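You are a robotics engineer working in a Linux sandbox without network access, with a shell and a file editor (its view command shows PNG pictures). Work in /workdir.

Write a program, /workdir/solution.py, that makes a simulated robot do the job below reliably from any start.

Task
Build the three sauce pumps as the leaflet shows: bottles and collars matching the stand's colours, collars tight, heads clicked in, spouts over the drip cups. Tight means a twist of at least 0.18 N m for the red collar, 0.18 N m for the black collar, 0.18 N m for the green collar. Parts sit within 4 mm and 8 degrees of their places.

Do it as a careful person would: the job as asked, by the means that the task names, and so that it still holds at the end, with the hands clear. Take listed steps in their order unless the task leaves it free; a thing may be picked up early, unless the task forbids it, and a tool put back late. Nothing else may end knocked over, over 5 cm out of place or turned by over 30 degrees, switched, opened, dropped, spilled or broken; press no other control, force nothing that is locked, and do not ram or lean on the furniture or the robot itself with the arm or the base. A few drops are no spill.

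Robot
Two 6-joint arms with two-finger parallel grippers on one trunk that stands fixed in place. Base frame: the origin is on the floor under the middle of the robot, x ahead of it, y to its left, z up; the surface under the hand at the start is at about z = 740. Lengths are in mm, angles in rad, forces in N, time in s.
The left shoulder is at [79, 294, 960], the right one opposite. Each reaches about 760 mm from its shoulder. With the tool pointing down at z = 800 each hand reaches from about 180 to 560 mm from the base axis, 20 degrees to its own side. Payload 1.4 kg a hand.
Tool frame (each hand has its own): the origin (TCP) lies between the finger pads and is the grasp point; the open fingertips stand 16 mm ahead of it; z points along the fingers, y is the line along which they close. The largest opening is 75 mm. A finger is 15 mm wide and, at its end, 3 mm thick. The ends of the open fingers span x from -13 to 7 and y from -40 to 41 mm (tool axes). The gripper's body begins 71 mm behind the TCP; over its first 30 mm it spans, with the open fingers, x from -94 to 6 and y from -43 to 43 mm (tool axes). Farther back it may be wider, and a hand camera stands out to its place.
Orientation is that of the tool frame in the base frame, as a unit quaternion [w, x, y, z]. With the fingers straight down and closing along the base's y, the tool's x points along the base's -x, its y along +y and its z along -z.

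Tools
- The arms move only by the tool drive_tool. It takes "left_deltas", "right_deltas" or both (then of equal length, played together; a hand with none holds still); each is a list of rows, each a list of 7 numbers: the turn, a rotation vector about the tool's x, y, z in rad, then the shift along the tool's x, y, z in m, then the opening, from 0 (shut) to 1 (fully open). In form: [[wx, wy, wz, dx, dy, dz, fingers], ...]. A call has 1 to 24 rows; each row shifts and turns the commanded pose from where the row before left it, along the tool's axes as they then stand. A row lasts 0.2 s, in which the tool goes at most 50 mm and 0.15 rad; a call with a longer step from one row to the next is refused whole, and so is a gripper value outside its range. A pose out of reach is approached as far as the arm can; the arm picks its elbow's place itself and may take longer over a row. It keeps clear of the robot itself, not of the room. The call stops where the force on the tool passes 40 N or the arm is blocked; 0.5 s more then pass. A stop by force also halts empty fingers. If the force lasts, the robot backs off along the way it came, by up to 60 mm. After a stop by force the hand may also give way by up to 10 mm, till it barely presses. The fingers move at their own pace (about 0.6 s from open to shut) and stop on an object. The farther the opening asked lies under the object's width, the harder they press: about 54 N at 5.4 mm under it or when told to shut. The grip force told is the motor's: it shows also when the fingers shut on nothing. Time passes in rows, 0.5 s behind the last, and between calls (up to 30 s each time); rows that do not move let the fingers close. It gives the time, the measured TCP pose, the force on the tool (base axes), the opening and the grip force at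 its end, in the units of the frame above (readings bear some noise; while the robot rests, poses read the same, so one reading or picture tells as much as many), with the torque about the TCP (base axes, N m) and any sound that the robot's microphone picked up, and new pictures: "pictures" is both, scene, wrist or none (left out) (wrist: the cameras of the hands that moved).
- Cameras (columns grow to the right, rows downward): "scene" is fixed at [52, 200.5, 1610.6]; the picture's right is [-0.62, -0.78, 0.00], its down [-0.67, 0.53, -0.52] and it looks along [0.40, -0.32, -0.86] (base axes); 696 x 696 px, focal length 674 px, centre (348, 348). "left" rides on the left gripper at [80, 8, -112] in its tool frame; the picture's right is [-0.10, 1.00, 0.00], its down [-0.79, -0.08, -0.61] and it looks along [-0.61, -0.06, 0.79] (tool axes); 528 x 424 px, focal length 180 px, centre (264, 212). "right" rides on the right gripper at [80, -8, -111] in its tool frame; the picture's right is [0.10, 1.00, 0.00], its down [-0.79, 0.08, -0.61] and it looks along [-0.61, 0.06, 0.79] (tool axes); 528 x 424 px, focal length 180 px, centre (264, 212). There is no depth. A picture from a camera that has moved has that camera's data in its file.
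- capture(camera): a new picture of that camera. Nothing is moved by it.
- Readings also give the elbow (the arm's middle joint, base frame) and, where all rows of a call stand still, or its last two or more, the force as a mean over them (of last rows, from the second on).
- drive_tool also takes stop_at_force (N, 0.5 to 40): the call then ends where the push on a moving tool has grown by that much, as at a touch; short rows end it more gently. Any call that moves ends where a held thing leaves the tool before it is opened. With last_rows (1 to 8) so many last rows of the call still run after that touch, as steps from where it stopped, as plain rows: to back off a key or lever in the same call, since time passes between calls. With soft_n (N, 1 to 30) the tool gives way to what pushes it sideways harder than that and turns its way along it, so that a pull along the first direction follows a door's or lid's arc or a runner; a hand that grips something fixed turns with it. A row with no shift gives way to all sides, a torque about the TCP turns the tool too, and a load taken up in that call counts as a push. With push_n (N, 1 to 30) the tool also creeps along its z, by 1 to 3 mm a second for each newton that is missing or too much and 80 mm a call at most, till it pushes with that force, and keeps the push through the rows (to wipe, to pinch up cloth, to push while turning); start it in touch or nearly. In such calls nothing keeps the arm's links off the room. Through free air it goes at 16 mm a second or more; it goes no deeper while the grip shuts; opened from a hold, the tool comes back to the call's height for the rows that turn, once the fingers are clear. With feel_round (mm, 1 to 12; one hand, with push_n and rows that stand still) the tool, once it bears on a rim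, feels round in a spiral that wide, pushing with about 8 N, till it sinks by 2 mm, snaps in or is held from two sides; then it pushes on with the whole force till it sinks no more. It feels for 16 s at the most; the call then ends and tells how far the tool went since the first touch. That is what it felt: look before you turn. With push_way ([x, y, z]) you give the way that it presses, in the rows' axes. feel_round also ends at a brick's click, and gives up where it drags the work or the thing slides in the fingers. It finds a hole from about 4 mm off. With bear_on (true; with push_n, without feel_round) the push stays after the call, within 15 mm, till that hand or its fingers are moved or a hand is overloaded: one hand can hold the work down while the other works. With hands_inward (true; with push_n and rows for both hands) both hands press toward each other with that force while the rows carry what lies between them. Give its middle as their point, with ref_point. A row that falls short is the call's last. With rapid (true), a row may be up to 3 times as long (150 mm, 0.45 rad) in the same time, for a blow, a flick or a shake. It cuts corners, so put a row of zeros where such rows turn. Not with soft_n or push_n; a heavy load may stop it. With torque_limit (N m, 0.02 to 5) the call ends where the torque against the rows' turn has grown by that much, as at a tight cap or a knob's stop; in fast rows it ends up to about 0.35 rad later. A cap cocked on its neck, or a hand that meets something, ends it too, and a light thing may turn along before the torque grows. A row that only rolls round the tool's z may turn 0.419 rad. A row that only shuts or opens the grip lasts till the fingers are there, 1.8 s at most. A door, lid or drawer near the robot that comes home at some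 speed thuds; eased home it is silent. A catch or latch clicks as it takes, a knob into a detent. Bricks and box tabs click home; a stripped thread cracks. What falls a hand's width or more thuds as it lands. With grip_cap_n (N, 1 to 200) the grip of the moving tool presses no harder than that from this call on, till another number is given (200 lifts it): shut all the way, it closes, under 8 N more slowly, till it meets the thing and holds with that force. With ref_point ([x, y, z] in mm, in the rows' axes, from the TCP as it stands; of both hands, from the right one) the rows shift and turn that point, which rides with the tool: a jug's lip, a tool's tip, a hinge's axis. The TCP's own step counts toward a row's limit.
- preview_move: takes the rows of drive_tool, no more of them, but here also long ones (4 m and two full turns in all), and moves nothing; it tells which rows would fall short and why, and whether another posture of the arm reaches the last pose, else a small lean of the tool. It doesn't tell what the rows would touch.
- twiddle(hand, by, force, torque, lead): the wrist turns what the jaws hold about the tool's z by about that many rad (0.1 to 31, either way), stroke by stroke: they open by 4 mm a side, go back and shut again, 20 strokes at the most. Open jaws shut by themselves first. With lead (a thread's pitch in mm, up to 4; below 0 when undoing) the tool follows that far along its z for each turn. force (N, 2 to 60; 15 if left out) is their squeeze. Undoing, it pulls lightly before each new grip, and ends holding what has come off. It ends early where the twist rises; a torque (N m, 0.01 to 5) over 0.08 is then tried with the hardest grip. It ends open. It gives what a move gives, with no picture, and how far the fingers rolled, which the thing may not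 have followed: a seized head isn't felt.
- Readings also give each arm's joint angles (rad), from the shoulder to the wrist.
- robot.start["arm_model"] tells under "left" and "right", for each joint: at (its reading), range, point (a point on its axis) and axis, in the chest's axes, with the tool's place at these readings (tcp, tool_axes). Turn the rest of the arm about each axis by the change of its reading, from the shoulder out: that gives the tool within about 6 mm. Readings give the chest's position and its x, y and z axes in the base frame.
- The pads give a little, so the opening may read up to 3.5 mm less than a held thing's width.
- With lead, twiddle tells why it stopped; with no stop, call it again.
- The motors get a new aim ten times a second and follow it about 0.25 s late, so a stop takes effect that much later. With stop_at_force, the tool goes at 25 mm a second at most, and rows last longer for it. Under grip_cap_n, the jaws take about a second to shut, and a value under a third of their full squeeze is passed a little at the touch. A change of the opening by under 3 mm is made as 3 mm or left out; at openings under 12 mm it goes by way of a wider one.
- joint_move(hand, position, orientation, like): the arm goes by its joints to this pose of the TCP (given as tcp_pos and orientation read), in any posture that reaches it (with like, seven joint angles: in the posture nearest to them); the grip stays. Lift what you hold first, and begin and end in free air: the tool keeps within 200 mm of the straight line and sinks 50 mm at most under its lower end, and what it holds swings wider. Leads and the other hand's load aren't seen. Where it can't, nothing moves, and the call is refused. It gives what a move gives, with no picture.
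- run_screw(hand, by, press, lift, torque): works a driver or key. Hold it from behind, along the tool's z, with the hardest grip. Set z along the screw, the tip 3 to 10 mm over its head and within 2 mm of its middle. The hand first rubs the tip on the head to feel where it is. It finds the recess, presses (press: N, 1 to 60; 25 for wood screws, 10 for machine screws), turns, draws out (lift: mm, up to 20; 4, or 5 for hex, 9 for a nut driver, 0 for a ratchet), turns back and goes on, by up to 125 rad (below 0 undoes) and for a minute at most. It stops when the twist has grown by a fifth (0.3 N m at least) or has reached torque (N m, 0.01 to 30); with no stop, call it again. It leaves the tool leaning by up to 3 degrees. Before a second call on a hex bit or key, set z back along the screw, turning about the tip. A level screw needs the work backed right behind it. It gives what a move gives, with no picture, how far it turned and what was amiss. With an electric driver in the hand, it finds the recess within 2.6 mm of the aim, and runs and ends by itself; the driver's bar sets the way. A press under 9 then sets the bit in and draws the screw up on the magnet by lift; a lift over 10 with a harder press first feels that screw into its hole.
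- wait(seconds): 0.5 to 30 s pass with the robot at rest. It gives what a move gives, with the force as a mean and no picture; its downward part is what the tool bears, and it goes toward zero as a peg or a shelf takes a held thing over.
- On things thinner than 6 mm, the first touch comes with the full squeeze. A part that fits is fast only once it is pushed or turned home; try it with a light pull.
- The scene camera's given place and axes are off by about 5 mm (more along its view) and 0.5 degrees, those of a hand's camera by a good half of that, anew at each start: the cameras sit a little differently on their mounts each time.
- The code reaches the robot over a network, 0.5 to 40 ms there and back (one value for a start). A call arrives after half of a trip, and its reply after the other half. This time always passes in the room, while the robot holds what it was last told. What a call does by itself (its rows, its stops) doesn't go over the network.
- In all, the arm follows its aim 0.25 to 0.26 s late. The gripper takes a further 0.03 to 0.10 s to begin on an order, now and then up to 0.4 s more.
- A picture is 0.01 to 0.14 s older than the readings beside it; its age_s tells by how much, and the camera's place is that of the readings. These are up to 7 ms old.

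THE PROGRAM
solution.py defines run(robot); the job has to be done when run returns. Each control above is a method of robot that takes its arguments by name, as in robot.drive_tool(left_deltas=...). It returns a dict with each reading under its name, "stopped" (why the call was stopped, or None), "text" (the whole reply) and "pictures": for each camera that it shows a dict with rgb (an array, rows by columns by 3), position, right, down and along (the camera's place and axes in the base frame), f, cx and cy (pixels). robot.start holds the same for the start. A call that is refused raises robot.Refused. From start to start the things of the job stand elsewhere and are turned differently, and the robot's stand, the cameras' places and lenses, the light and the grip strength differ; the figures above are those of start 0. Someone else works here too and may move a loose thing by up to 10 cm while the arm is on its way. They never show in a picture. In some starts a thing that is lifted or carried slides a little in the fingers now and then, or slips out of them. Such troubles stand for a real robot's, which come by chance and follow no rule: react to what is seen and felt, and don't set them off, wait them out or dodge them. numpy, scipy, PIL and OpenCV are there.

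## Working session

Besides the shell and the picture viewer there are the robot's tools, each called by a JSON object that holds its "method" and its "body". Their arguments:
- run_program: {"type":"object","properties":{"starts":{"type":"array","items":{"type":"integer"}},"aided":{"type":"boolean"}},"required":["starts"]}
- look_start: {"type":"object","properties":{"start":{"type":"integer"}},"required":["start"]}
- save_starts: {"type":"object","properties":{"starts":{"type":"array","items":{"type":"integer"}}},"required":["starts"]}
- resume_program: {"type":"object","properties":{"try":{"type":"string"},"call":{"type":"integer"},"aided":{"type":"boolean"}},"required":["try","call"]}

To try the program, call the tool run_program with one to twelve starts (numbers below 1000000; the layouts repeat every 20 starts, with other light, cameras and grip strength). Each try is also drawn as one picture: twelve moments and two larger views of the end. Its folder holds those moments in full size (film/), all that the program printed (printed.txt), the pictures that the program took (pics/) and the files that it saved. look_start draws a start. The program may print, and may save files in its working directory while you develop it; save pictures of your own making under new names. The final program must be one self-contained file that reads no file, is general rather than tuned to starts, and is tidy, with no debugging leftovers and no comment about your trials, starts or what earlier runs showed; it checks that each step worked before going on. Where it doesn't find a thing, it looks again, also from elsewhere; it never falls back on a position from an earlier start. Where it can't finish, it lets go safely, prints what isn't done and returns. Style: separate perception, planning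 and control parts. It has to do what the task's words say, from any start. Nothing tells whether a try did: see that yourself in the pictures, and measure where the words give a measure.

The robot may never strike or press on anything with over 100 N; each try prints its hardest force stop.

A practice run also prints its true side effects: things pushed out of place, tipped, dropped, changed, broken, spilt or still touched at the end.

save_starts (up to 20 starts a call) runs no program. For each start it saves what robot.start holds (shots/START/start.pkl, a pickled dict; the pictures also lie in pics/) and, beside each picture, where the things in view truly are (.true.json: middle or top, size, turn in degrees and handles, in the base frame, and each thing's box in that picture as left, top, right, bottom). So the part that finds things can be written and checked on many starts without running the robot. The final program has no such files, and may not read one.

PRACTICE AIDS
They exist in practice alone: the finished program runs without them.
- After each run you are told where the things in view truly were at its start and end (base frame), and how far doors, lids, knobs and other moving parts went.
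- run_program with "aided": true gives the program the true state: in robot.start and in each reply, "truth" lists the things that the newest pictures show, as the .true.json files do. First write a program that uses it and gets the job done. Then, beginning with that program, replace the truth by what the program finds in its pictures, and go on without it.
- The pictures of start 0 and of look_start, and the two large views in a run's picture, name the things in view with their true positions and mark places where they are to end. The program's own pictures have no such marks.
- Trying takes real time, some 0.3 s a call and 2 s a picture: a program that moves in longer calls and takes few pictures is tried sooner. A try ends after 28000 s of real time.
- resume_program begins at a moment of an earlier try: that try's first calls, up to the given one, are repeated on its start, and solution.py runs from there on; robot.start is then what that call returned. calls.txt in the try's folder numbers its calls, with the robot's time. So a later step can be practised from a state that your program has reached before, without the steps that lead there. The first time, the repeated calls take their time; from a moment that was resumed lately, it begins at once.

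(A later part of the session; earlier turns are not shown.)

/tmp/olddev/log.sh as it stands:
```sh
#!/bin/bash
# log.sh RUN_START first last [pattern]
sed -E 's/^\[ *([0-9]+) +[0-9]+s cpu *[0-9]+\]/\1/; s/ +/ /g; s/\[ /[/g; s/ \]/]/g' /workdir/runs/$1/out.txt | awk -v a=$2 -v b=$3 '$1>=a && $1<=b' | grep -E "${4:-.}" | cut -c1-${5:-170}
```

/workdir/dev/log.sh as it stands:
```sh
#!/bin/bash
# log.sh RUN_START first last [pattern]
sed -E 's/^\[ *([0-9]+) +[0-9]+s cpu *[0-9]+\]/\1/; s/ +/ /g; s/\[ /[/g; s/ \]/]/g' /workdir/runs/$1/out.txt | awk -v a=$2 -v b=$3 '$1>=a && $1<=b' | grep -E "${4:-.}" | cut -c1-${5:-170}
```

```bash
cd /workdir; cat src/m_job.py src/k_looking.py
```

```text
from l_skills import *

# ======================================================================================================================
# The job
# ======================================================================================================================

MOST_SETBACKS = 9


def lies_far_back(part):
    """Whether a part is behind the rack or behind the board."""
    return part.middle[0] > (RACK_X + 10 if part.middle[1] < -80 else BOARD_HALF[0] - 10)


class Job:
    def __init__(self, robot):
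        first = robot.start["pictures"]["scene"]
        self.world = World(find_board(View(first, picture_pose(first))))
        self.control = Controller(robot, self.world)
        self.lookout = Lookout(self.control, np.random.default_rng(0))
        self.hands = Hands(self.lookout)
        self.setbacks = Counter()
        self.farthest_tow = min(-self.world.base_pose[0, 3] - 330, 155)

    def undone(self):
        """The name and the pump of each part that is not done, in the leaflet's order."""
        parts = {task: self.world.seated(*task) for task in itertools.product(FITTINGS, STATION_Y)}
        return [task for task, part in parts.items() if part is None or not is_done(part)]

    def next_task(self):
        """Within a step, the pump that is farthest from the parts comes first, and one that gave trouble last."""
        undone = self.undone()
        given_up = {colour for name, colour in undone if self.setbacks[name, colour] >= MOST_SETBACKS}
        tasks = [task for task in undone if task[1] not in given_up]
        tasks = [task for task in tasks if task[0] == tasks[0][0]]
        side = sum(np.sign(part.middle[1]) for part in self.world.loose() if tasks and part.kind.name == tasks[0][0])
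        return min(tasks, key=lambda task: (self.setbacks[task] // 2, side * STATION_Y[task[1]]), default=None)

    def choose(self, name, colour):
        """A router for the part that is best put in next."""
        def suits(part):
            return part.kind.name == name and part.kind.colour in ("", colour) and part.station is None

        def router_for(part, ignoring=()):
            return self.hands.router(part, berths_in_pump(self.world, part, colour), ignoring)

        for part in [arm.held for arm in self.world.arms if arm.held]:
            if suits(part) and self.setbacks[name, colour] % 2:
                return router_for(part)
        self.empty_hands()
        if not any(map(suits, self.world.parts)):
            self.lookout.search()
        parts = sorted(filter(suits, self.world.parts), key=lambda part: part.middle[0] - 3 * part.middle[2])
        if not parts:
            self.world.doubted.clear()
            raise Setback(f"no {name} is to be seen")
        return self.easiest(parts, router_for, self.setbacks[name, colour])

    def easiest(self, parts, router_for, setbacks):
        """The router for one of these parts. If all are hard to get at, what is in the way of one is moved first."""
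        plans = []
        for router in map(router_for, parts):
            plans.append((router.plan_taking()[0], router))
            if plans[-1][0] < REGRASP_COST:
                break
        cost, router = min(plans, key=lambda plan: plan[0])
        if cost < AWKWARD_COST + 12 - 4 * setbacks:
            return router
        for part, other in itertools.product(parts, self.world.loose()):
            if other is not part and other.distance(apply(part.pose, part.skin), 70).min() < 70:
                if router_for(part, [other]).plan_taking()[0] < min(cost - 4, AWKWARD_COST + 4):
                    self.hands.set_aside(other, part.middle)
                    return router_for(part)
        for part in filter(lies_far_back, parts):
            if self.world.board_shift() < self.farthest_tow - 20:
                self.draw_board_near(part)
                return router_for(part)
        if cost < NO_WAY:
            return router
        if setbacks % 2:
            self.world.forget(parts[0])
        raise Setback(f"no {parts[0].kind} can be taken", parts[0].middle)

    def draw_board_near(self, part):
        """Slides the board toward the robot, till what is on it no longer keeps the hand from a part on the table."""
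        for other in self.world.loose():
            if other.middle[1] < 250 and apply(other.pose, other.kind.corners)[:, 0].min() < -BOARD_HALF[0]:
                self.hands.set_aside(other)
        self.hands.tow_board(-self.farthest_tow * EX, lambda: self.hands.router(part).cost_of_taking() < 4.5)

    def put_board_back(self):
        if self.world.board_shift() > 6 and self.setbacks["board"] < 4 and not any(arm.held for arm in self.world.arms):
            self.setbacks["board"] += 1
            self.attempt(self.hands.tow_board, np.zeros(3), lambda: norm(self.world.first_place[:2, 3]) < 2)

    def make_way(self):
        """Picks up early, and sets aside, each part that the pumps would put out of reach once they stand."""
        foreseen = [Part(kind, upright((POCKET_X, y, FITTINGS[kind.name].seat)))
                    for y in STATION_Y.values() for kind in (BOTTLES["red"], TUBE)]

        def shut_in(part):
            return (part.kind.name not in ("drip cup", "bottle") and abs(part.middle[1]) < 195 and part.middle[0] > 0
                    and self.hands.router(part, foreseen=foreseen).cost_of_taking() > 5)

        def router_for(part, ignoring=()):
            return self.hands.router(part, ignoring=ignoring).aim_at_free_places()

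        def fetch(part, setbacks):
            self.hands.put_down(self.hands.carry(self.easiest([part], router_for, setbacks)))

        for setbacks in range(3):
            parts = sorted(self.world.loose(), key=lambda part: part.middle[0])
            if all([self.attempt(self.empty_hands) and self.attempt(fetch, part, setbacks)
                    for part in parts if part in self.world.parts and shut_in(part)]):
                break

    def empty_hands(self):
        """Sets aside what the hands hold. What cannot be carried anywhere is put down where it is."""
        for arm in self.world.arms:
            for _ in range(3):
                if arm.held:
                    self.attempt(self.hands.set_aside, arm.held)
            if arm.held:
                self.hands.lower_and_let_go(arm)

    def level_cups(self):
        """A cup that lies askew on its ring turns in the fingers as they shut, so it is first put down on the flat."""
        for part in self.world.loose():
            if part.kind is CUP and ground(part.middle) == PLATE_Z:
                self.empty_hands()
                self.hands.set_aside(part)

    def do(self, name, colour):
        part = self.world.seated(name, colour)
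        P('TASK', name, colour, 'fasten' if part else 'place')  #dbg
        if part is None:
            if name == CUP.name:
                self.attempt(self.level_cups)
            self.hands.insert(self.hands.carry(self.choose(name, colour)), colour)
        else:
            self.empty_hands()
            (self.hands.click_in if part.kind is HEAD else self.hands.tighten)(part)

    def attempt(self, action, *arguments):
        """Tells whether an action came off, and recovers if not."""
        try:
            action(*arguments)
        except Setback as setback:
            self.recover(setback)
            return False
        return True

    def recover(self, setback):
        """Gets the hands clear and takes stock where the trouble was; a part that is lost meanwhile is looked for too."""
        for _ in range(3):
            P('SETBACK', setback, setback.place)  #dbg
            try:
                self.hands.come_free()
                if setback.place is not None and not any(arm.held for arm in self.world.arms):
                    self.lookout.search(setback.place)
                return
            except Setback as further:
                setback = setback if further.place is None else further

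    def build(self):
        while task := self.next_task():
            checkpoint(self, task)  #dbg
            if not self.attempt(self.do, *task):
                self.setbacks[task] += 1
            elif not any(map(lies_far_back, self.world.loose())):
                self.put_board_back()

    def audit(self):
        """Looks over the stand once more; what has got out of place counts as not done."""
        shown = [part for part in self.world.parts if part.station and part.kind in (CUP, HEAD)]
        if shown:
            views = self.lookout.look_around(np.array([part.middle for part in shown]), 2, (220, 290))
            above = self.lookout.look_from_above()
            for part in shown:
                if part in self.world.parts:
                    self.attempt(self.hands.confirm, part, best_views(views, part, 2) + [above])

    def finish(self):
        """Leaves nothing in the hands, and the hands clear."""
        any(self.attempt(self.empty_hands) for _ in range(3))
        for arm in self.world.arms:
            any(self.attempt(self.control.park, arm) for _ in range(3))

    def run(self):
        self.lookout.survey()
        checkpoint(self, None)  #dbg
        self.make_way()
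        self.complete()

    def complete(self):
        for _ in range(3):
            self.build()
            self.put_board_back()
            self.audit()
            if self.next_task() is None:
                break
        self.finish()
        for name, colour in self.undone():
            print(f"Not done: the {name} of the {colour} pump.")
        if not self.undone():
            print("All three pumps are built.")


def run(robot):
    Job(robot).run()
from j_control import *

# ======================================================================================================================
# Control: looking
# ======================================================================================================================

WORK_LOW, WORK_HIGH = np.array([-232.0, -470, -9]), np.array([262.0, 450, 135])
STRAY = np.array([70.0, 80, 0])
ROOM_LOW, ROOM_HIGH = np.array([-260.0, -560, -6]), np.array([330.0, 660, 230])


def grid_over(low, high, step=40.0):
    x, y = np.meshgrid(np.arange(low[0], high[0] + 1, step), np.arange(low[1], high[1] + 1, step))
    return np.stack([x, y, 0 * x + 10], -1).reshape(-1, 3)


class Lookout:
    """Takes pictures, moving the hands for them where need be, and brings the world's record in line with them."""

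    def __init__(self, control, random):
        self.control, self.world, self.random = control, control.world, random
        self.last_view = {}

    def look(self, arm, *unsure):
        """A hand camera's view, located by what rests in it, the unsure parts aside.

        If it is far from what the readings say, the arm may not be at rest yet, or the board have been pushed.
        """
        for last_try in (False, True):
            expected = arm.tool
            view = self.last_view[arm] = hand_view(self.world, arm, self.control.picture(arm.name), unsure)
            P('  look' if view.located else 'NOT LOCATED', arm.name[0], view.fit.count, view.fit.support, pose_step(expected, arm.tool) * D6)  #dbg
            if last_try or view.located and gap_between(expected, arm.tool)[0] < 5.5:
                return view
            self.control.rest(arm, 3)
            self.look_from_above()

    def glance(self, arm):
        """A hand camera's view, placed by the readings alone."""
        return View(self.control.picture(arm.name), arm.tool @ arm.mount,
                    GRIPPER.bodies(inverse(arm.mount), arm.opening)[:3])

    def look_from_above(self):
        view = scene_view(self.world, self.control.picture("scene"))
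        follow_board(self.world, view)
        return view

    def find_mount(self, arm):
        pictures, openings = [], []
        for width in (MAX_OPENING, 25):
            self.control.set_fingers(arm, width)
            self.control.rest(arm)
            pictures.append(self.control.picture(arm.name))
            openings.append(arm.opening)
        arm.mount = fit_mount(arm, pictures, openings).pose

    def look_around(self, points, count, heights=(160, 240), arms=None, earlier=()):
        """Views of these points from new sides, by whichever hand gets the better ones."""
        views, bodies = [], self.world.bodies()

        def seen_from(view):
            quality = sight_quality(view, points, view.pose, view.covered(view.robot, 8))
            return view.eye, quality * in_sight(bodies, view.eye, points)

        seen = [seen_from(view) for view in earlier]
        for _ in range(count):
            options = [(gain * (1 if joint_way(arm.q, HOME) > 60 else 0.6), arm, q) for arm in arms or self.world.arms
                       for q, gain in plan_look(self.world, arm, self.last_view[arm], points, seen, heights, self.random)]
            for _, arm, q in sorted(options, key=lambda option: -option[0])[:8]:
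                try:
                    self.control.go(arm, q)
                except Setback:
                    continue
                view = self.look(arm)
                seen.append(seen_from(view))
                if view.located:
                    views.append(view)
                break
        return views

    def survey(self):
        """Calibrates the arms and finds the leaflet, the heaps and the parts."""
        world, (left, right) = self.world, self.world.arms
        first = scene_view(world, self.control.robot.start["pictures"]["scene"])
        locate_scene_camera(world, first)
        behind = Shape(UNKNOWN).box((BOARD_HALF[0] + 30, -600, TABLE_Z), (400, 600, 300)).finish()
        beside = Shape(UNKNOWN).box((-300, BOARD_HALF[1] + 70, TABLE_Z), (400, 700, 190)).finish()
        world.unseen = [Body(behind, np.eye(4)), Body(beside, np.eye(4))]
        views = []
        for arm in world.arms:
            self.find_mount(arm)
            views.append(self.look(arm))
        views, points = [view for view in views if view.located], grid_over(WORK_LOW + 40, WORK_HIGH - 30)
        views += self.look_around(points[points[:, 1] > 80], 6, (190, 260), [left], views)
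        views += self.look_around(points[points[:, 1] < 200], 2, (190, 260), [right], views)
        views += self.look_around(points[points[:, 1] < 200], 7, (150, 230), [right], views)
        self.control.park(right)
        views.append(scene_view(world, self.control.picture("scene")))
        locate_scene_camera(world, views[-1])
        first.pose = world.scene_pose
        leaflet = find_leaflet(views + [first])
        world.obstacles, world.unseen = ([leaflet], []) if leaflet else ([], world.unseen[:1])
        find_missing(world, views, WORK_LOW, WORK_HIGH, ["bottle"])
        world.obstacles += find_heaps(world, views + [first], ROOM_LOW, ROOM_HIGH)
        P('SURVEY leaflet', leaflet and leaflet.pose[:3, 3])  #dbg
        self.take_stock(views, points, WORK_LOW, WORK_HIGH, True)

    def take_stock(self, views, points, low, high, whole):
        """Finds the missing parts between two corners, which enclose the whole room or some of it.

        A part that shows only faintly, or one that is nowhere, calls for more views of it and of these points.
        """
        world = self.world
        find_missing(world, views, low, high)
        faint = [part for part in world.parts if part.faint]
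        P('FAINT', *[part.kind for part in faint], 'missing', *world.missing())  #dbg
        for part in faint:
            views += self.look_around(part.middle + 20 * STAR, 2, (110, 200), earlier=views)
        if faint or whole and world.missing():
            views += self.look_around(points, 5 if whole else 1, (110, 200), earlier=views)
            world.parts = [part for part in world.parts if part not in faint]
            find_missing(world, views, low, high)
            P('STOCK missing', *world.missing())  #dbg
        for part in world.parts:
            part.faint = False

    def search(self, place=None):
        """Takes stock anew of the parts about a place, or of all."""
        low, high = WORK_LOW - STRAY, WORK_HIGH + STRAY + self.world.board_shift() * EX
        points = grid_over(low + 80, high - 60)
        if place is not None:
            low, high = np.maximum(place - (160, 160, 400), low), np.minimum(place + (160, 160, 400), high)
            points = grid_over(low + 40, high - 30, 30)
        self.look_from_above()
        views = self.look_around(points, 14 if place is None else 5, (130, 230))
        for arm in self.world.arms:
            self.control.park(arm)
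        views.append(self.look_from_above())
        check_loose_parts(self.world, views, low, high + 50 * EZ)
        check_pumps(self.world, views)
        check_springs(self.world, views)
        self.take_stock(views, points, low, high + 50 * EZ, place is None)
        recognise_seated(self.world)
        P('SEARCHED', place, 'missing', *self.world.missing())  #dbg
```

```bash
cd /workdir; dev/log.sh 049_start197 0 2000 'SURVEY|FAINT|STOCK|SEARCHED|SETBACK|TASK tube|found|FOUND' 170 | head -90; echo ======; dev/log.sh 048_start177 0 2000 'SURVEY|FAINT|STOCK|SEARCHED|SETBACK|TASK tube' 170 | head -60
```

```text
56 found green bottle [1.65 336.2 51.54] up 1.0 [19.5 5.77] 544 | true-est [0.35 0.8 0.46] tilt 0 (est 0) yaw 110.0 age 0
56 found red bottle [125.79 211.55 51.97] up 1.0 [21.1 6.59] 482 | true-est [0.21 0.45 0.03] tilt 0 (est 0) yaw -176.0 age 0
56 found black bottle [147.69 81.87 51.46] up 1.0 [18.18 5.88] 432 | true-est [0.31 0.13 0.54] tilt 0 (est 0) yaw -100.0 age 0
56 SURVEY leaflet [192.81 -0.03 -9.63]
56 found drip cup [-145.57 180.18 10.16] up 1.0 [21.48 6.92] 271 | true-est [-0.43 -0.18 -0.16] tilt 0 (est 0) yaw -78.0 age 0
56 found drip cup [-136.59 257. 10.53] up 1.0 [21.77 7.2] 276 | true-est [-0.41 0. -0.53] tilt 0 (est 0) yaw -141.0 age 0
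56 found drip cup [-180.18 62.79 2.92] up 0.97 [17.9 5.94] 277 | true-est [-0.82 0.21 1.08] tilt 14 (est 14) yaw 32.0 age 0
56 found red collar [-60.01 179.96 7.93] up 1.0 [24.78 8.29] 369 | true-est [0.01 0.04 0.07] tilt 0 (est 0) yaw -90.0 age 0
56 found black collar [-59.96 252.55 7.77] up 1.0 [17.78 5.82] 342 | true-est [-0.04 0.45 0.23] tilt 0 (est 0) yaw -90.0 age 0
56 found green collar [21.93 201.68 8.04] up 1.0 [24.16 8.38] 321 
56 found tube [-21.7 -225.24 12.17] up 0.13 [21.22 6.54] 563 | true-est [0.7 0.24 -0.17] tilt 82 (est 83) yaw -91.0 age 0
56 found head [-104.96 -149.64 10.07] up 0.0 [21.7 6.94] 457 | true-est [-1.04 -0.36 -0.07] tilt 90 (est 90) yaw 140.0 age 0
56 found head [-110.66 -28.73 9.81] up -0.0 [21.68 7.29] 432 | true-est [-0.34 -0.27 0.19] tilt 90 (est 90) yaw 162.0 age 0
56 found head [31.42 -386.07 4.64] up -0.01 [17.2 6.11] 460 | true-est [-137.42 236.07 5.36] tilt 90 (est 90) yaw 140.0 age 0
56 found tube [153.29 -23. 11.86] up -0.12 [15.23 6.3] 367 | true-est [-0.29 -1. 0.14] tilt 96 (est 97) yaw 145.0 age 0
56 found spring [70.04 -193.08 18.12] up -1.0 [21.61 6.42] 204 | true-est [-0.04 0.08 -0.12] tilt 0 (est 180) yaw 83.0 age 0
56 found spring [-37.75 -391.03 7.88] up 1.0 [15.96 3.75] 249 | true-est [-0.25 0.03 0.12] tilt 0 (est 0) yaw 85.0 age 0
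56 found spring [156.53 -262.25 17.99] up 1.0 [13.3 3.99] 170 | true-est [-0.53 0.25 0.01] tilt 0 (est 0) yaw -120.0 age 0
56 FAINT tube spring spring missing tube
82 found tube [153.2 -23.17 11.7] up -0.11 [15.56 6.22] 435 | true-est [-0.2 -0.83 0.3] tilt 96 (est 96) yaw 145.0 age 0
82 found spring [-37.75 -391.14 7.92] up -1.0 [16.79 4.22] 262 | true-est [-0.25 0.14 0.08] tilt 0 (est 180) yaw 85.0 age 0
82 found spring [156.01 -262.32 17.86] up -1.0 [13.48 3.88] 195 | true-est [-0.01 0.32 0.14] tilt 0 (est 180) yaw -120.0 age 0
82 STOCK missing tube
263 TASK tube red place
296 TASK tube black place
351 TASK tube green place
384 FAINT missing tube
395 STOCK missing tube
395 SEARCHED None missing tube
395 SETBACK no tube is to be seen None
395 TASK tube green place
429 FAINT missing tube
441 STOCK missing tube
441 SEARCHED None missing tube
441 SETBACK no tube is to be seen None
441 TASK tube green place
475 FAINT missing tube
485 STOCK missing tube
485 SEARCHED None missing tube
485 SETBACK no tube is to be seen None
485 TASK tube green place
519 FAINT missing tube
530 STOCK missing tube
530 SEARCHED None missing tube
530 SETBACK no tube is to be seen None
530 TASK tube green place
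568 FAINT missing tube
578 STOCK missing tube
578 SEARCHED None missing tube
578 SETBACK no tube is to be seen None
578 TASK tube green place
611 FAINT missing tube
623 found tube [-277.57 423.73 1.54] up 0.13 [15.27 8.78] 2 | true-est [332.57 -343.73 76.46] tilt 0 (est 83) yaw 85.0 age 0
623 STOCK missing
623 SEARCHED None missing
628 SETBACK the tube is not where it was [-277.57 423.73 1.54]
649 FAINT missing tube
649 SEARCHED [-277.57 423.73 1.54] missing tube
649 TASK tube green place
683 FAINT missing tube
693 STOCK missing tube
693 SEARCHED None missing tube
693 SETBACK no tube is to be seen None
693 TASK tube green place
727 FAINT missing tube
738 STOCK missing tube
738 SEARCHED None missing tube
738 SETBACK no tube is to be seen None
738 TASK tube green place
772 FAINT missing tube
787 STOCK missing tube
787 SEARCHED None missing tube
787 SETBACK no tube is to be seen None
1133 SETBACK the head is not clicked in with its spout over the cup None
======
64 SURVEY leaflet [193.68 -0.01 -9.44]
64 FAINT tube tube spring missing
87 STOCK missing
248 TASK tube red place
278 TASK tube black place
283 SETBACK the tube is not where it was [164.16 -339.47 51.05]
298 FAINT missing tube
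298 SEARCHED [164.16 -339.47 51.05] missing tube
298 TASK tube black place
356 TASK tube green place
387 FAINT spring missing tube
403 STOCK missing tube
403 SEARCHED None missing tube
403 SETBACK no tube is to be seen None
403 TASK tube green place
437 FAINT missing tube
447 STOCK missing
447 SEARCHED None missing
487 SETBACK no way for the tube None
487 TASK tube green place
487 SETBACK no tube can be taken [367.82 -123.81 1.85]
500 FAINT missing tube
500 SEARCHED [367.82 -123.81 1.85] missing tube
500 TASK tube green place
537 FAINT head tube missing
557 STOCK missing tube
557 SEARCHED None missing tube
557 SETBACK no tube is to be seen None
557 TASK tube green place
590 FAINT tube missing
608 STOCK missing
608 SEARCHED None missing
1186 SETBACK the head is not clicked in with its spout over the cup None
```

```bash
cd /workdir; cat src/f_detect.py
```

```text
from e_world import *

# ======================================================================================================================
# Perception: finding the loose things
# ======================================================================================================================


STAR = np.array([way for way in itertools.product((-1, 0, 1), repeat=3) if any(way)], float)
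SURE_MERIT = 1.6


def ramp(value, low, high):
    return np.clip((value - low) / (high - low), 0, 1)


def blurred(image, sigma):
    return cv2.GaussianBlur(np.asarray(image, np.float32), (0, 0), sigma)


def find_leaflet(views):
    """The leaflet as a body, from the step in brightness along its outline; None if it does not show."""
    t = np.linspace(-0.92, 0.92, 12)
    u, v = np.r_[t, t, -1 + 0 * t, 1 + 0 * t], np.r_[0 * t, 1 + 0 * t, 0.5 + t / 2, 0.5 + t / 2]
    outward = np.repeat([[0, -1], [0, 1], [-1, 0], [1, 0]], len(t), 0) / (LEAFLET_HALF, LEAFLET_LENGTH)
    pairs = np.vstack([leaflet_face(*(np.c_[u, v] + way * outward).T) for way in (-8, 8)])
    paper = []
    for view in views:
        level = cv2.morphologyEx(np.log(view.balanced().min(-1) + 10), cv2.MORPH_CLOSE, np.ones((5, 5)))
        paper.append(np.where(view.covered(view.robot + FIXTURE, 3), np.nan, blurred(level, 1)).astype(np.float32))

    def score(places):
        points, total = apply(upright(np.c_[places[:, :2], np.full(len(places), TABLE_Z)], places[:, 2]), pairs), 0
        for view, level in zip(views, paper):
            pixels, depth = view.project(points)
            inner, outer = np.split(np.where(view.inside(pixels, depth), sample(level, pixels), np.nan), 2, 1)
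            total = total + np.nansum(np.clip(inner - outer, -0.05, 0.15), 1)
        return total

    grid = np.stack(np.meshgrid(np.arange(140.0, 320, 8), np.arange(-330.0, 331, 8), np.arange(-0.5, 0.51, 0.04)), -1)
    grid = grid.reshape(-1, 3)
    best = grid[np.concatenate([score(part) for part in np.array_split(grid, 8)]).argmax()]
    leaflet = Body(leaflet_shape(), upright((best[0], best[1], TABLE_Z), best[2]))
    fit = fit_body(views, leaflet, FIXTURE, np.diag(np.r_[3e-4, 3e-4, 0.03, 8, 8, 0.1] ** 2), (5, 3, 1.5, 1))
    return Body(leaflet.shape, fit.pose) if fit.support > 0.4 and fit.count > 40 else None


def render(view, bodies, step=2):
    """Depth and material of these bodies and the table, at every step-th pixel."""
    rows, columns = np.mgrid[:view.size[1] // step, :view.size[0] // step]
    rays = view.rays(np.c_[columns.ravel(), rows.ravel()] * step + (step - 1) / 2)
    covered = view.covered(bodies, 1)[::step, ::step][:rows.shape[0], :rows.shape[1]].ravel()
    depth, material = np.full(len(rays), np.inf), np.zeros(len(rays), int)
    depth[covered], material[covered], _ = first_hits(bodies, view.eye, rays[covered])
    return depth.reshape(rows.shape), material.reshape(rows.shape)


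def local_level(image, weight, sigma):
    """The smooth level of an image among the weighted pixels; small things that stand out are left out of it."""
    small, weight = (cv2.resize(a.astype(np.float32), None, fx=0.25, fy=0.25, interpolation=cv2.INTER_AREA)
                     for a in (image * weight, weight))
    small, trust = small / np.maximum(weight, 1e-6), weight
    for tolerance in (0.12, 0.06, 0.04):
        level = blurred(small * trust, sigma / 4) / np.maximum(blurred(trust, sigma / 4), 1e-6)
        trust = weight / (1 + ((small - level) / tolerance) ** 4)
    return cv2.resize(level, image.shape[::-1], interpolation=cv2.INTER_LINEAR)


class Evidence:
    """For each material and each pixel of a view: whether a part of it shows there (-1 to 1), and how much that says."""

    def __init__(self, view, bodies):
        self.view = view
        depth, behind = render(view, bodies)
        self.depth, self.behind = (cv2.resize(a, tuple(view.size), interpolation=cv2.INTER_NEAREST)
                                   for a in (np.minimum(depth, 1e4).astype(np.float32), behind.astype(np.uint8)))
        self.free = ~view.covered(view.robot, 3)
        self.on_table = self.depth > 9e3
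        red, green, blue = cv2.split(np.log(blurred(view.balanced(), 0.7) + 6))
        self.warm, self.yellow, light = red - green, green - blue, (red + green + blue) / 3
        board = (self.behind == BROWN) & self.free & (np.abs(self.warm - 0.3) < 0.15)
        self.light = light - (np.percentile(light[board], 70) if board.sum() > 300 else 4.6)
        self.neutral = 1 - ramp(np.hypot(self.warm, self.yellow), 0.14, 0.26)

    def near(self, mask, pixels):
        return cv2.dilate(mask.astype(np.uint8), np.ones((2 * pixels + 1,) * 2, np.uint8)) > 0

    def _coloured(self, material):
        if material == YELLOW:
            return ramp(self.yellow, 0.45, 0.7) * (1 - ramp(self.warm, 0.45, 0.6)) * ramp(self.warm, -0.1, 0.05)
        return ramp(self.warm, 0.5, 0.75) if material == RED else ramp(-self.warm, 0.15, 0.35)

    def _black(self):
        share = (1 - ramp(np.hypot(self.warm, self.yellow) + 0.12 * self.light, 0.12, 0.24)) * ramp(-self.light, -0.1, 0.3)
        return share, np.where((self.behind == GREY) & ~self.on_table & (share > 0.3), 0.1, 1)

    def _white(self):
        table = self.on_table & self.free & (self.neutral > 0.5) & (self.light > -0.1)
        tint = self.warm + self.yellow
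        stands_out = self.light - local_level(self.light, table, 14) + tint - local_level(tint, table, 20)
        on_board = self.neutral * ramp(self.light, -0.25, 0.1)
        share = np.where(self.on_table, self.neutral * (0.3 * ramp(np.abs(stands_out), 0.03, 0.1) +
                                                        0.7 * ramp(stands_out, 0.03, 0.12)), on_board)
        unclear = self.near(self.on_table, 1) & self.near(~self.on_table, 1) | (self.behind == GREY) & ~self.on_table
        return share, np.where(unclear & (self.neutral > 0.5), 0, np.where(self.on_table, 0.6, 1))

    def _coil(self):
        level = self.view.balanced().mean(-1)
        speckle = blurred(np.abs(level - cv2.medianBlur(level, 5)), 1.0)
        plain = self.free & ((self.behind == BROWN) | self.on_table)
        speckle = speckle / max(np.median(speckle[plain]), 0.25)
        borders = cv2.morphologyEx(self.behind, cv2.MORPH_GRADIENT, np.ones((5, 5), np.uint8)) > 0
        greyer = 1 - ramp(self.warm + self.yellow, 0.25, 0.5)
        share = np.where(self.on_table, 1, greyer) * ramp(speckle, 1.4, 3.2)
        return share, np.where((borders | ~plain) & (share > 0.3), 0.03, 1)

    def votes(self, material):
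        """Weighted vote, weight and depth of what is known, as the channels of one image."""
        if material in (RED, GREEN, YELLOW):
            share, weight = self._coloured(material), 1.0
        else:
            share, weight = {BLACK: self._black, WHITE: self._white, COIL: self._coil}[material]()
        unclear = self.near(self.behind == material, 1) | self.near((self.behind == PAPER) | (self.behind == UNKNOWN), 3)
        weight = weight * self.free * np.where(unclear, share < 0.3, 1)
        weight = weight * (1 - 0.7 * sum(self._coloured(m) for m in (RED, GREEN, YELLOW) if m != material).clip(0, 1))
        return cv2.merge([np.asarray(a, np.float32) for a in ((2 * share - 1) * weight, weight, self.depth)])


def vote(evidence, images, points):
    """How much the views agree that a table of points lies within parts, from -1 to 1."""
    total = np.zeros(points.shape[:-1] + (2,), np.float32)
    for seen, image in zip(evidence, images):
        view = seen.view
        local = cv2.transform(points, inverse(view.pose)[:3].astype(np.float32))
        depth = np.maximum(local[..., 2], 1)
        pixels = local[..., :2] * (np.float32(view.focal) / depth)[..., None] + view.centre.astype(np.float32)
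        found = cv2.remap(image, pixels, None, cv2.INTER_NEAREST)
        sharpness = (depth > 15) * (depth < found[..., 2] + 3) / (1 + (depth / np.float32(1.6 * view.focal)) ** 2)
        total += found[..., :2] * sharpness[..., None]
    return total[..., 0] / (total[..., 1] + 0.35)


class Cloud:
    """The votes of some views for one material, on a grid over a part of the room."""

    def __init__(self, evidence, material, low, high, step):
        self.low, self.step = np.asarray(low, float), step
        self.points = np.stack(np.meshgrid(*[np.arange(a, b, step, dtype=np.float32) for a, b in zip(low, high)],
                                           indexing="ij"), -1)
        table = self.points.reshape(len(self.points), -1, 3)
        self.values = vote(evidence, [seen.votes(material) for seen in evidence], table).reshape(self.points.shape[:3])

    def at(self, points):
        places = np.moveaxis((points - self.low) / self.step, -1, 0)
        return ndimage.map_coordinates(self.values, places, order=1, cval=-1.0)

    def clear(self, body, margin):
        """Takes the votes out of and around a body."""
        corners = (apply(body.pose, body.shape.corners) - self.low) / self.step
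        block = tuple(slice(max(int(a) - 3, 0), max(int(b) + 4, 0)) for a, b in zip(corners.min(0), corners.max(0)))
        values = self.values[block]
        distance = body.distance(self.points[block].reshape(-1, 3), margin + 1).reshape(values.shape)
        values[distance < margin] = np.minimum(values[distance < margin], 0)
        values[distance < -1.5] = -1

    def peaks(self, size, count):
        smooth = ndimage.gaussian_filter(self.values, 0.45 * size / self.step, mode="constant", cval=-1)
        found = np.nonzero((smooth == ndimage.maximum_filter(smooth, 5)) & (smooth > 0.02))
        return self.points[found][np.argsort(-smooth[found])[:count]].astype(float)

    def likeness(self, kind, poses):
        """How well a part at each pose fills the votes, stands out from them, and could lie still."""
        filled = self.at(apply(poses, kind.core)).mean(-1) - np.maximum(self.at(apply(poses, kind.halo)), 0).mean(-1)
        resting = np.exp(40 * (kind.nearest_rest(poses)[..., 2] - 1))
        resting = resting * np.where(poses[..., 2, 2] > 0.9, 2 if kind.stands else 1, 1)
        return filled + 0.08 * resting - 0.02 * np.clip(np.abs(kind.hover(poses)) - 1, 0, 8)

    def matches(self, kind, peak, random):
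        """The few poses about a peak at which a part of this kind is most likely, with their likeness."""
        turns = Rotation.random(400 if kind.turns == 0 else 1500, random).as_matrix()
        poses = frame(turns, peak - turns @ kind.anchor)
        poses = np.concatenate([poses, shift(-kind.hover(poses)[:, None] * EZ) @ poses])
        poses, found = poses[np.argsort(-self.likeness(kind, poses))[:200]], []
        while len(poses) and len(found) < 4:
            pose = poses[0]
            unlike = poses[:, :3, 2] @ pose[:3, 2] < 0.7
            poses = poses[unlike | (poses[:, :3, 0] @ pose[:3, 0] < 0.7) & (kind.turns == 1)]
            for scale in 0.75 ** np.arange(9):
                steps = np.vstack([np.zeros(6), random.normal(size=(50, 6))]) * scale * np.repeat([0.22, 5], 3)
                trials = pose @ shift(kind.anchor) @ frame(rot(steps[:, :3]), steps[:, 3:]) @ shift(-kind.anchor)
                likeness = self.likeness(kind, trials)
                pose = trials[likeness.argmax()]
            found.append((likeness.max(), kind, pose))
        return found


def find_heaps(world, views, low, high):
    """Bodies about what is coloured and too big to be a part, such as a cloth."""
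    scene, heaps = world.bodies(), []
    evidence = [Evidence(view, scene) for view in views]
    clouds = [Cloud(evidence, material, low, high, 8.0) for material in (RED, GREEN, YELLOW)]
    for cloud, part in itertools.product(clouds, world.parts):
        cloud.clear(part, 12)
    labels, count = ndimage.label(ndimage.binary_opening(np.max([cloud.values for cloud in clouds], 0) > 0.3))
    for points in (clouds[0].points[labels == k + 1] for k in range(count)):
        if len(points) > 800:
            shape, cells = Shape(UNKNOWN), np.floor(points[:, :2] / 64)
            for cell in np.unique(cells, axis=0):
                inside = points[(cells == cell).all(1)]
                inside = np.vstack([inside, inside * (1, 1, 0) + TABLE_Z * EZ])
                outer = inside[np.unique((inside @ unit(STAR).T).argmax(0))]
                shape.hull(*[outer + 5 * way for way in np.vstack([np.eye(3), -np.eye(3)])])
            heaps.append(Body(shape.finish(), np.eye(4)))
    return heaps


def best_views(views, body, count):
    """The views that show the most of a body."""
    def worth(view):
        pixels, depth = view.project(body.middle)
        shown = view.inside(pixels, depth, -30) and len(Edges(view, [body], FIXTURE + [body]))
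        return shown * view.focal / (abs(depth) + 100)

    worths = np.array([worth(view) for view in views])
    return [views[k] for k in np.argsort(-worths)[:count] if worths[k] > 0]


def laid_to_rest(kind, pose):
    """The nearest pose at which the part lies still on the ground, or stands plumb in a holder."""
    pose = turned(pose, rot_between(kind.nearest_rest(pose), EZ), apply(pose, kind.anchor))
    hover = kind.hover(pose)
    if kind is TUBE and pose[2, 2] > 0.9 and norm(IN_RACK - pose[:3, 3]).min() < 9:
        return shift((IN_RACK[0, 2] - pose[2, 3]) * EZ) @ pose
    return shift(-hover * EZ) @ pose if hover < 4 else pose


def standing_on(up):
    """A turn after which this direction points up."""
    return rot_between(up, EZ) if up[2] > -0.9 else rot(np.pi * EX)


def flipped(kind, pose):
    return turned(pose, rot(np.pi * pose[:3, 0]), apply(pose, kind.shape.centre if kind is TUBE else kind.anchor))


def spun(pose, count):
    """The pose turned about its own axis, in so many steps all round."""
    return pose @ upright(np.zeros(3), np.arange(1, count) * 2 * np.pi / count)


def plausibility(kind, fit):
    """The support of a fit, less much if the part is sunk in the ground, or is made to stand and is upside down."""
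    return fit.support - 0.25 * (kind.stands and fit.pose[2, 2] < -0.5) - 0.4 * ramp(-kind.hover(fit.pose), 3, 10)


def may_lean(kind, pose, scene):
    """Whether a part at this pose is near a step in the ground, or near something that could prop it up."""
    skin, props = apply(pose, kind.skin), [body for body in scene if body is not FIXTURE[0]]
    return np.ptp(ground(skin)) > 0 or min(body.distance(skin, 6).min() for body in props) < 5


def fit_part(views, part, scene, turn, way, widths):
    """The best fit near the part's pose; one at rest is preferred to a free one that is hardly better.

    A spring that stands rights itself, and its ragged end would pass for a lean.
    """
    free = fit_body(views, part, scene, spread(turn, way), widths)
    resting = laid_to_rest(part.kind, free.pose)
    if gap_between(resting, free.pose)[1] > max(2.5 * turn, 12 * DEG):
        return free
    level = fit_body(views, Body(part.shape, resting), scene, np.diag(np.r_[0.004, 0.004, turn, way, way, 0.4] ** 2),
                     widths[-3:])
    level.support += 0.03
    on_end = part.kind is SPRING and abs(resting[2, 2]) > 0.9
    lead = 0.35 if on_end else 0 if may_lean(part.kind, level.pose, scene) else 0.09
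    return free if free.support > level.support + lead else level


def outline_matches(views, scene, kind, peak):
    """The few poses at rest about a peak at which a part's outlines lie best on edges that the scene leaves unexplained."""
    slopes, found = [], []
    for view in views:
        level = blurred(np.log(view.balanced().mean(-1) + 10), 0.5 + 1.2 * view.focal / norm(view.eye - peak))
        slope = np.dstack(np.gradient(level)[::-1])
        slopes.append(slope / (norm(slope)[..., None] + np.float32(0.02)))
    offsets = np.mgrid[-21:22:3.0, -21:22:3.0, :1].reshape(3, -1).T
    for up in kind.rests:
        spins = 1 if kind.turns == 0 and abs(up[2]) == 1 else 24
        for turn in rot_about(EZ, np.arange(spins) * 2 * np.pi / spins) @ standing_on(up):
            poses = frame(turn, peak + offsets - turn @ kind.anchor)
            poses = shift(-kind.hover(poses)[:, None] * EZ) @ poses
            body, total, count = Body(kind.shape, poses[len(poses) // 2]), 0, 40
            for view, slope in zip(views, slopes):
                edges = Edges(view, [body], scene + [body])
                if len(edges):
                    steep = sample(slope, view.project(edges.points + (poses - body.pose)[:, None, :3, 3])[0])
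                    across, along = (np.abs(np.sum(steep * way, -1)) for way in (edges.normals, edges.normals[:, ::-1] * (1, -1)))
                    total, count = total + (across - along).sum(1), count + len(edges)
            found.append((np.max(total) / count, poses[np.argmax(total)]))
    return [(kind, pose) for _, pose in sorted(found, key=lambda entry: -entry[0])[:3]]


def best_match(views, scene, cloud, options, peak):
    """The merit, the fit and the kind of the part that best explains a peak; options are its likely kinds and poses."""
    def judged(kind, pose):
        fit = fit_part(near, Part(kind, pose), scene, 0.2, 4, (3, 1.5, 1, 0.7))
        return 2 * plausibility(kind, fit) + cloud.likeness(kind, fit.pose), fit, kind

    near, rivals = best_views(views, Part(*options[0]), 7), options + [(options[0][0], flipped(*options[0]))]
    rivals += [(kind, turn) for kind, pose in rivals if kind is HEAD for turn in spun(pose, 2)]
    results = [judged(*rival) for rival in rivals]
    if max(merit for merit, _, _ in results) < SURE_MERIT:
        kinds = dict.fromkeys(kind for kind, _ in options if kind is not SPRING)
        results += [judged(*rival) for kind in kinds for rival in outline_matches(near, scene, kind, peak)]
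    return max(results, key=lambda result: result[0])


def is_credible(world, cloud, part, fit, merit):
    """Whether a part that has been fitted is taken to be there; more is asked where one was sought in vain before."""
    kind, skin = part.kind, apply(part.pose, part.kind.skin)
    doubts = sum(norm(part.middle - place) < 15 for place in world.doubted)
    known = any((other.distance(apply(part.pose, kind.core), 1) < 0).mean() > 0.35
                for other in world.parts if other.kind.material == kind.material)
    afloat = kind.hover(part.pose) > 30 and min(body.distance(skin, 9).min() for body in world.bodies()) > 6
    plain = kind is SPRING and cloud.likeness(kind, part.pose) < 0.3
    return merit > 1 + 0.15 * doubts and fit.support > 0.3 and not (known or afloat or plain)


def find_parts(world, views, wanted, low, high):
    """Adds to the world those of the wanted kinds, all of one material, that the views show; the surest first."""
    def consider(merit, fit, kind):
        part = Part(kind, fit.pose)
        part.faint = merit < SURE_MERIT
        part.debug = (merit, fit.support, fit.count, [])  #dbg
        if kind in wanted and is_credible(world, cloud, part, fit, weighed(merit, fit)):
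            world.parts.append(part)
            wanted.remove(kind)
            cloud.clear(part, 6)
            P('  found', part.kind, part.middle, 'up', part.pose[2, 2], np.array(part.debug[:2]) * 10, fit.count, tell_truth(part))  #dbg
        else:  #dbg
            world.rejected.append(part)  #dbg

    def weighed(merit, fit):
        return merit + min(fit.merit / 300, 0.3)

    wanted, faint, random = list(wanted), [], np.random.default_rng(0)
    cloud = Cloud([Evidence(view, world.bodies()) for view in views], wanted[0].material, low, high, 4.0)
    for body in world.bodies():
        cloud.clear(body, 0)
    groups = [([option for kind in dict.fromkeys(wanted) for option in cloud.matches(kind, peak, random)], peak)
              for peak in cloud.peaks(wanted[0].thickness, 7 + 2 * len(wanted))]
    while wanted and groups:
        groups = [(sorted(((cloud.likeness(kind, pose), kind, pose) for _, kind, pose in options if kind in wanted),
                          key=lambda option: -option[0]), peak) for options, peak in groups]
        groups = sorted((group for group in groups if group[0]), key=lambda group: group[0][0][0])
        if not groups or groups[-1][0][0][0] < -0.15:
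            break
        options, peak = groups.pop()
        options = [option[1:] for option in options[:4] if option[0] > options[0][0] - 0.25]
        result = best_match(views, world.bodies(), cloud, options, peak)
        if result[0] < SURE_MERIT:
            faint.append(result)
        else:
            consider(*result)
    for result in sorted(faint, key=lambda result: -weighed(*result[:2])):
        consider(*result)


def find_racked_tubes(world, views):
    """Tubes that hang in the rack hardly stand out from the table behind them, so each hole is tried by outlines."""
    for tube in (Part(TUBE, upright(place)) for place in IN_RACK):
        near = best_views(views, tube, 7)
        if near and TUBE in world.missing() and all(norm(part.middle - tube.middle) > 20 for part in world.parts):
            fit = fit_part(near, tube, world.bodies(), 0.03, 1, (2, 1, 0.7))
            if fit.count > 120 and fit.support > 0.42:
                world.parts.append(Part(TUBE, fit.pose))
                world.parts[-1].debug = (2, fit.support, fit.count, [])  #dbg
                P('  found racked', tube.middle, fit.support)  #dbg


def find_missing(world, views, low, high, names=tuple(FITTINGS)):
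    """Adds to the world the missing parts, of these names, that the views show between two corners."""
    if TUBE.name in names:
        find_racked_tubes(world, views)
    for name in ("bottle", "drip cup", "collar", "tube", "spring"):
        missing = [kind for kind in world.missing() if kind.name in names]
        missing = [kind for kind in missing if kind.name == name or (name, kind) == ("tube", HEAD)]
        for material in dict.fromkeys(kind.material for kind in missing):
            find_parts(world, views, [kind for kind in missing if kind.material == material], low, high)
```

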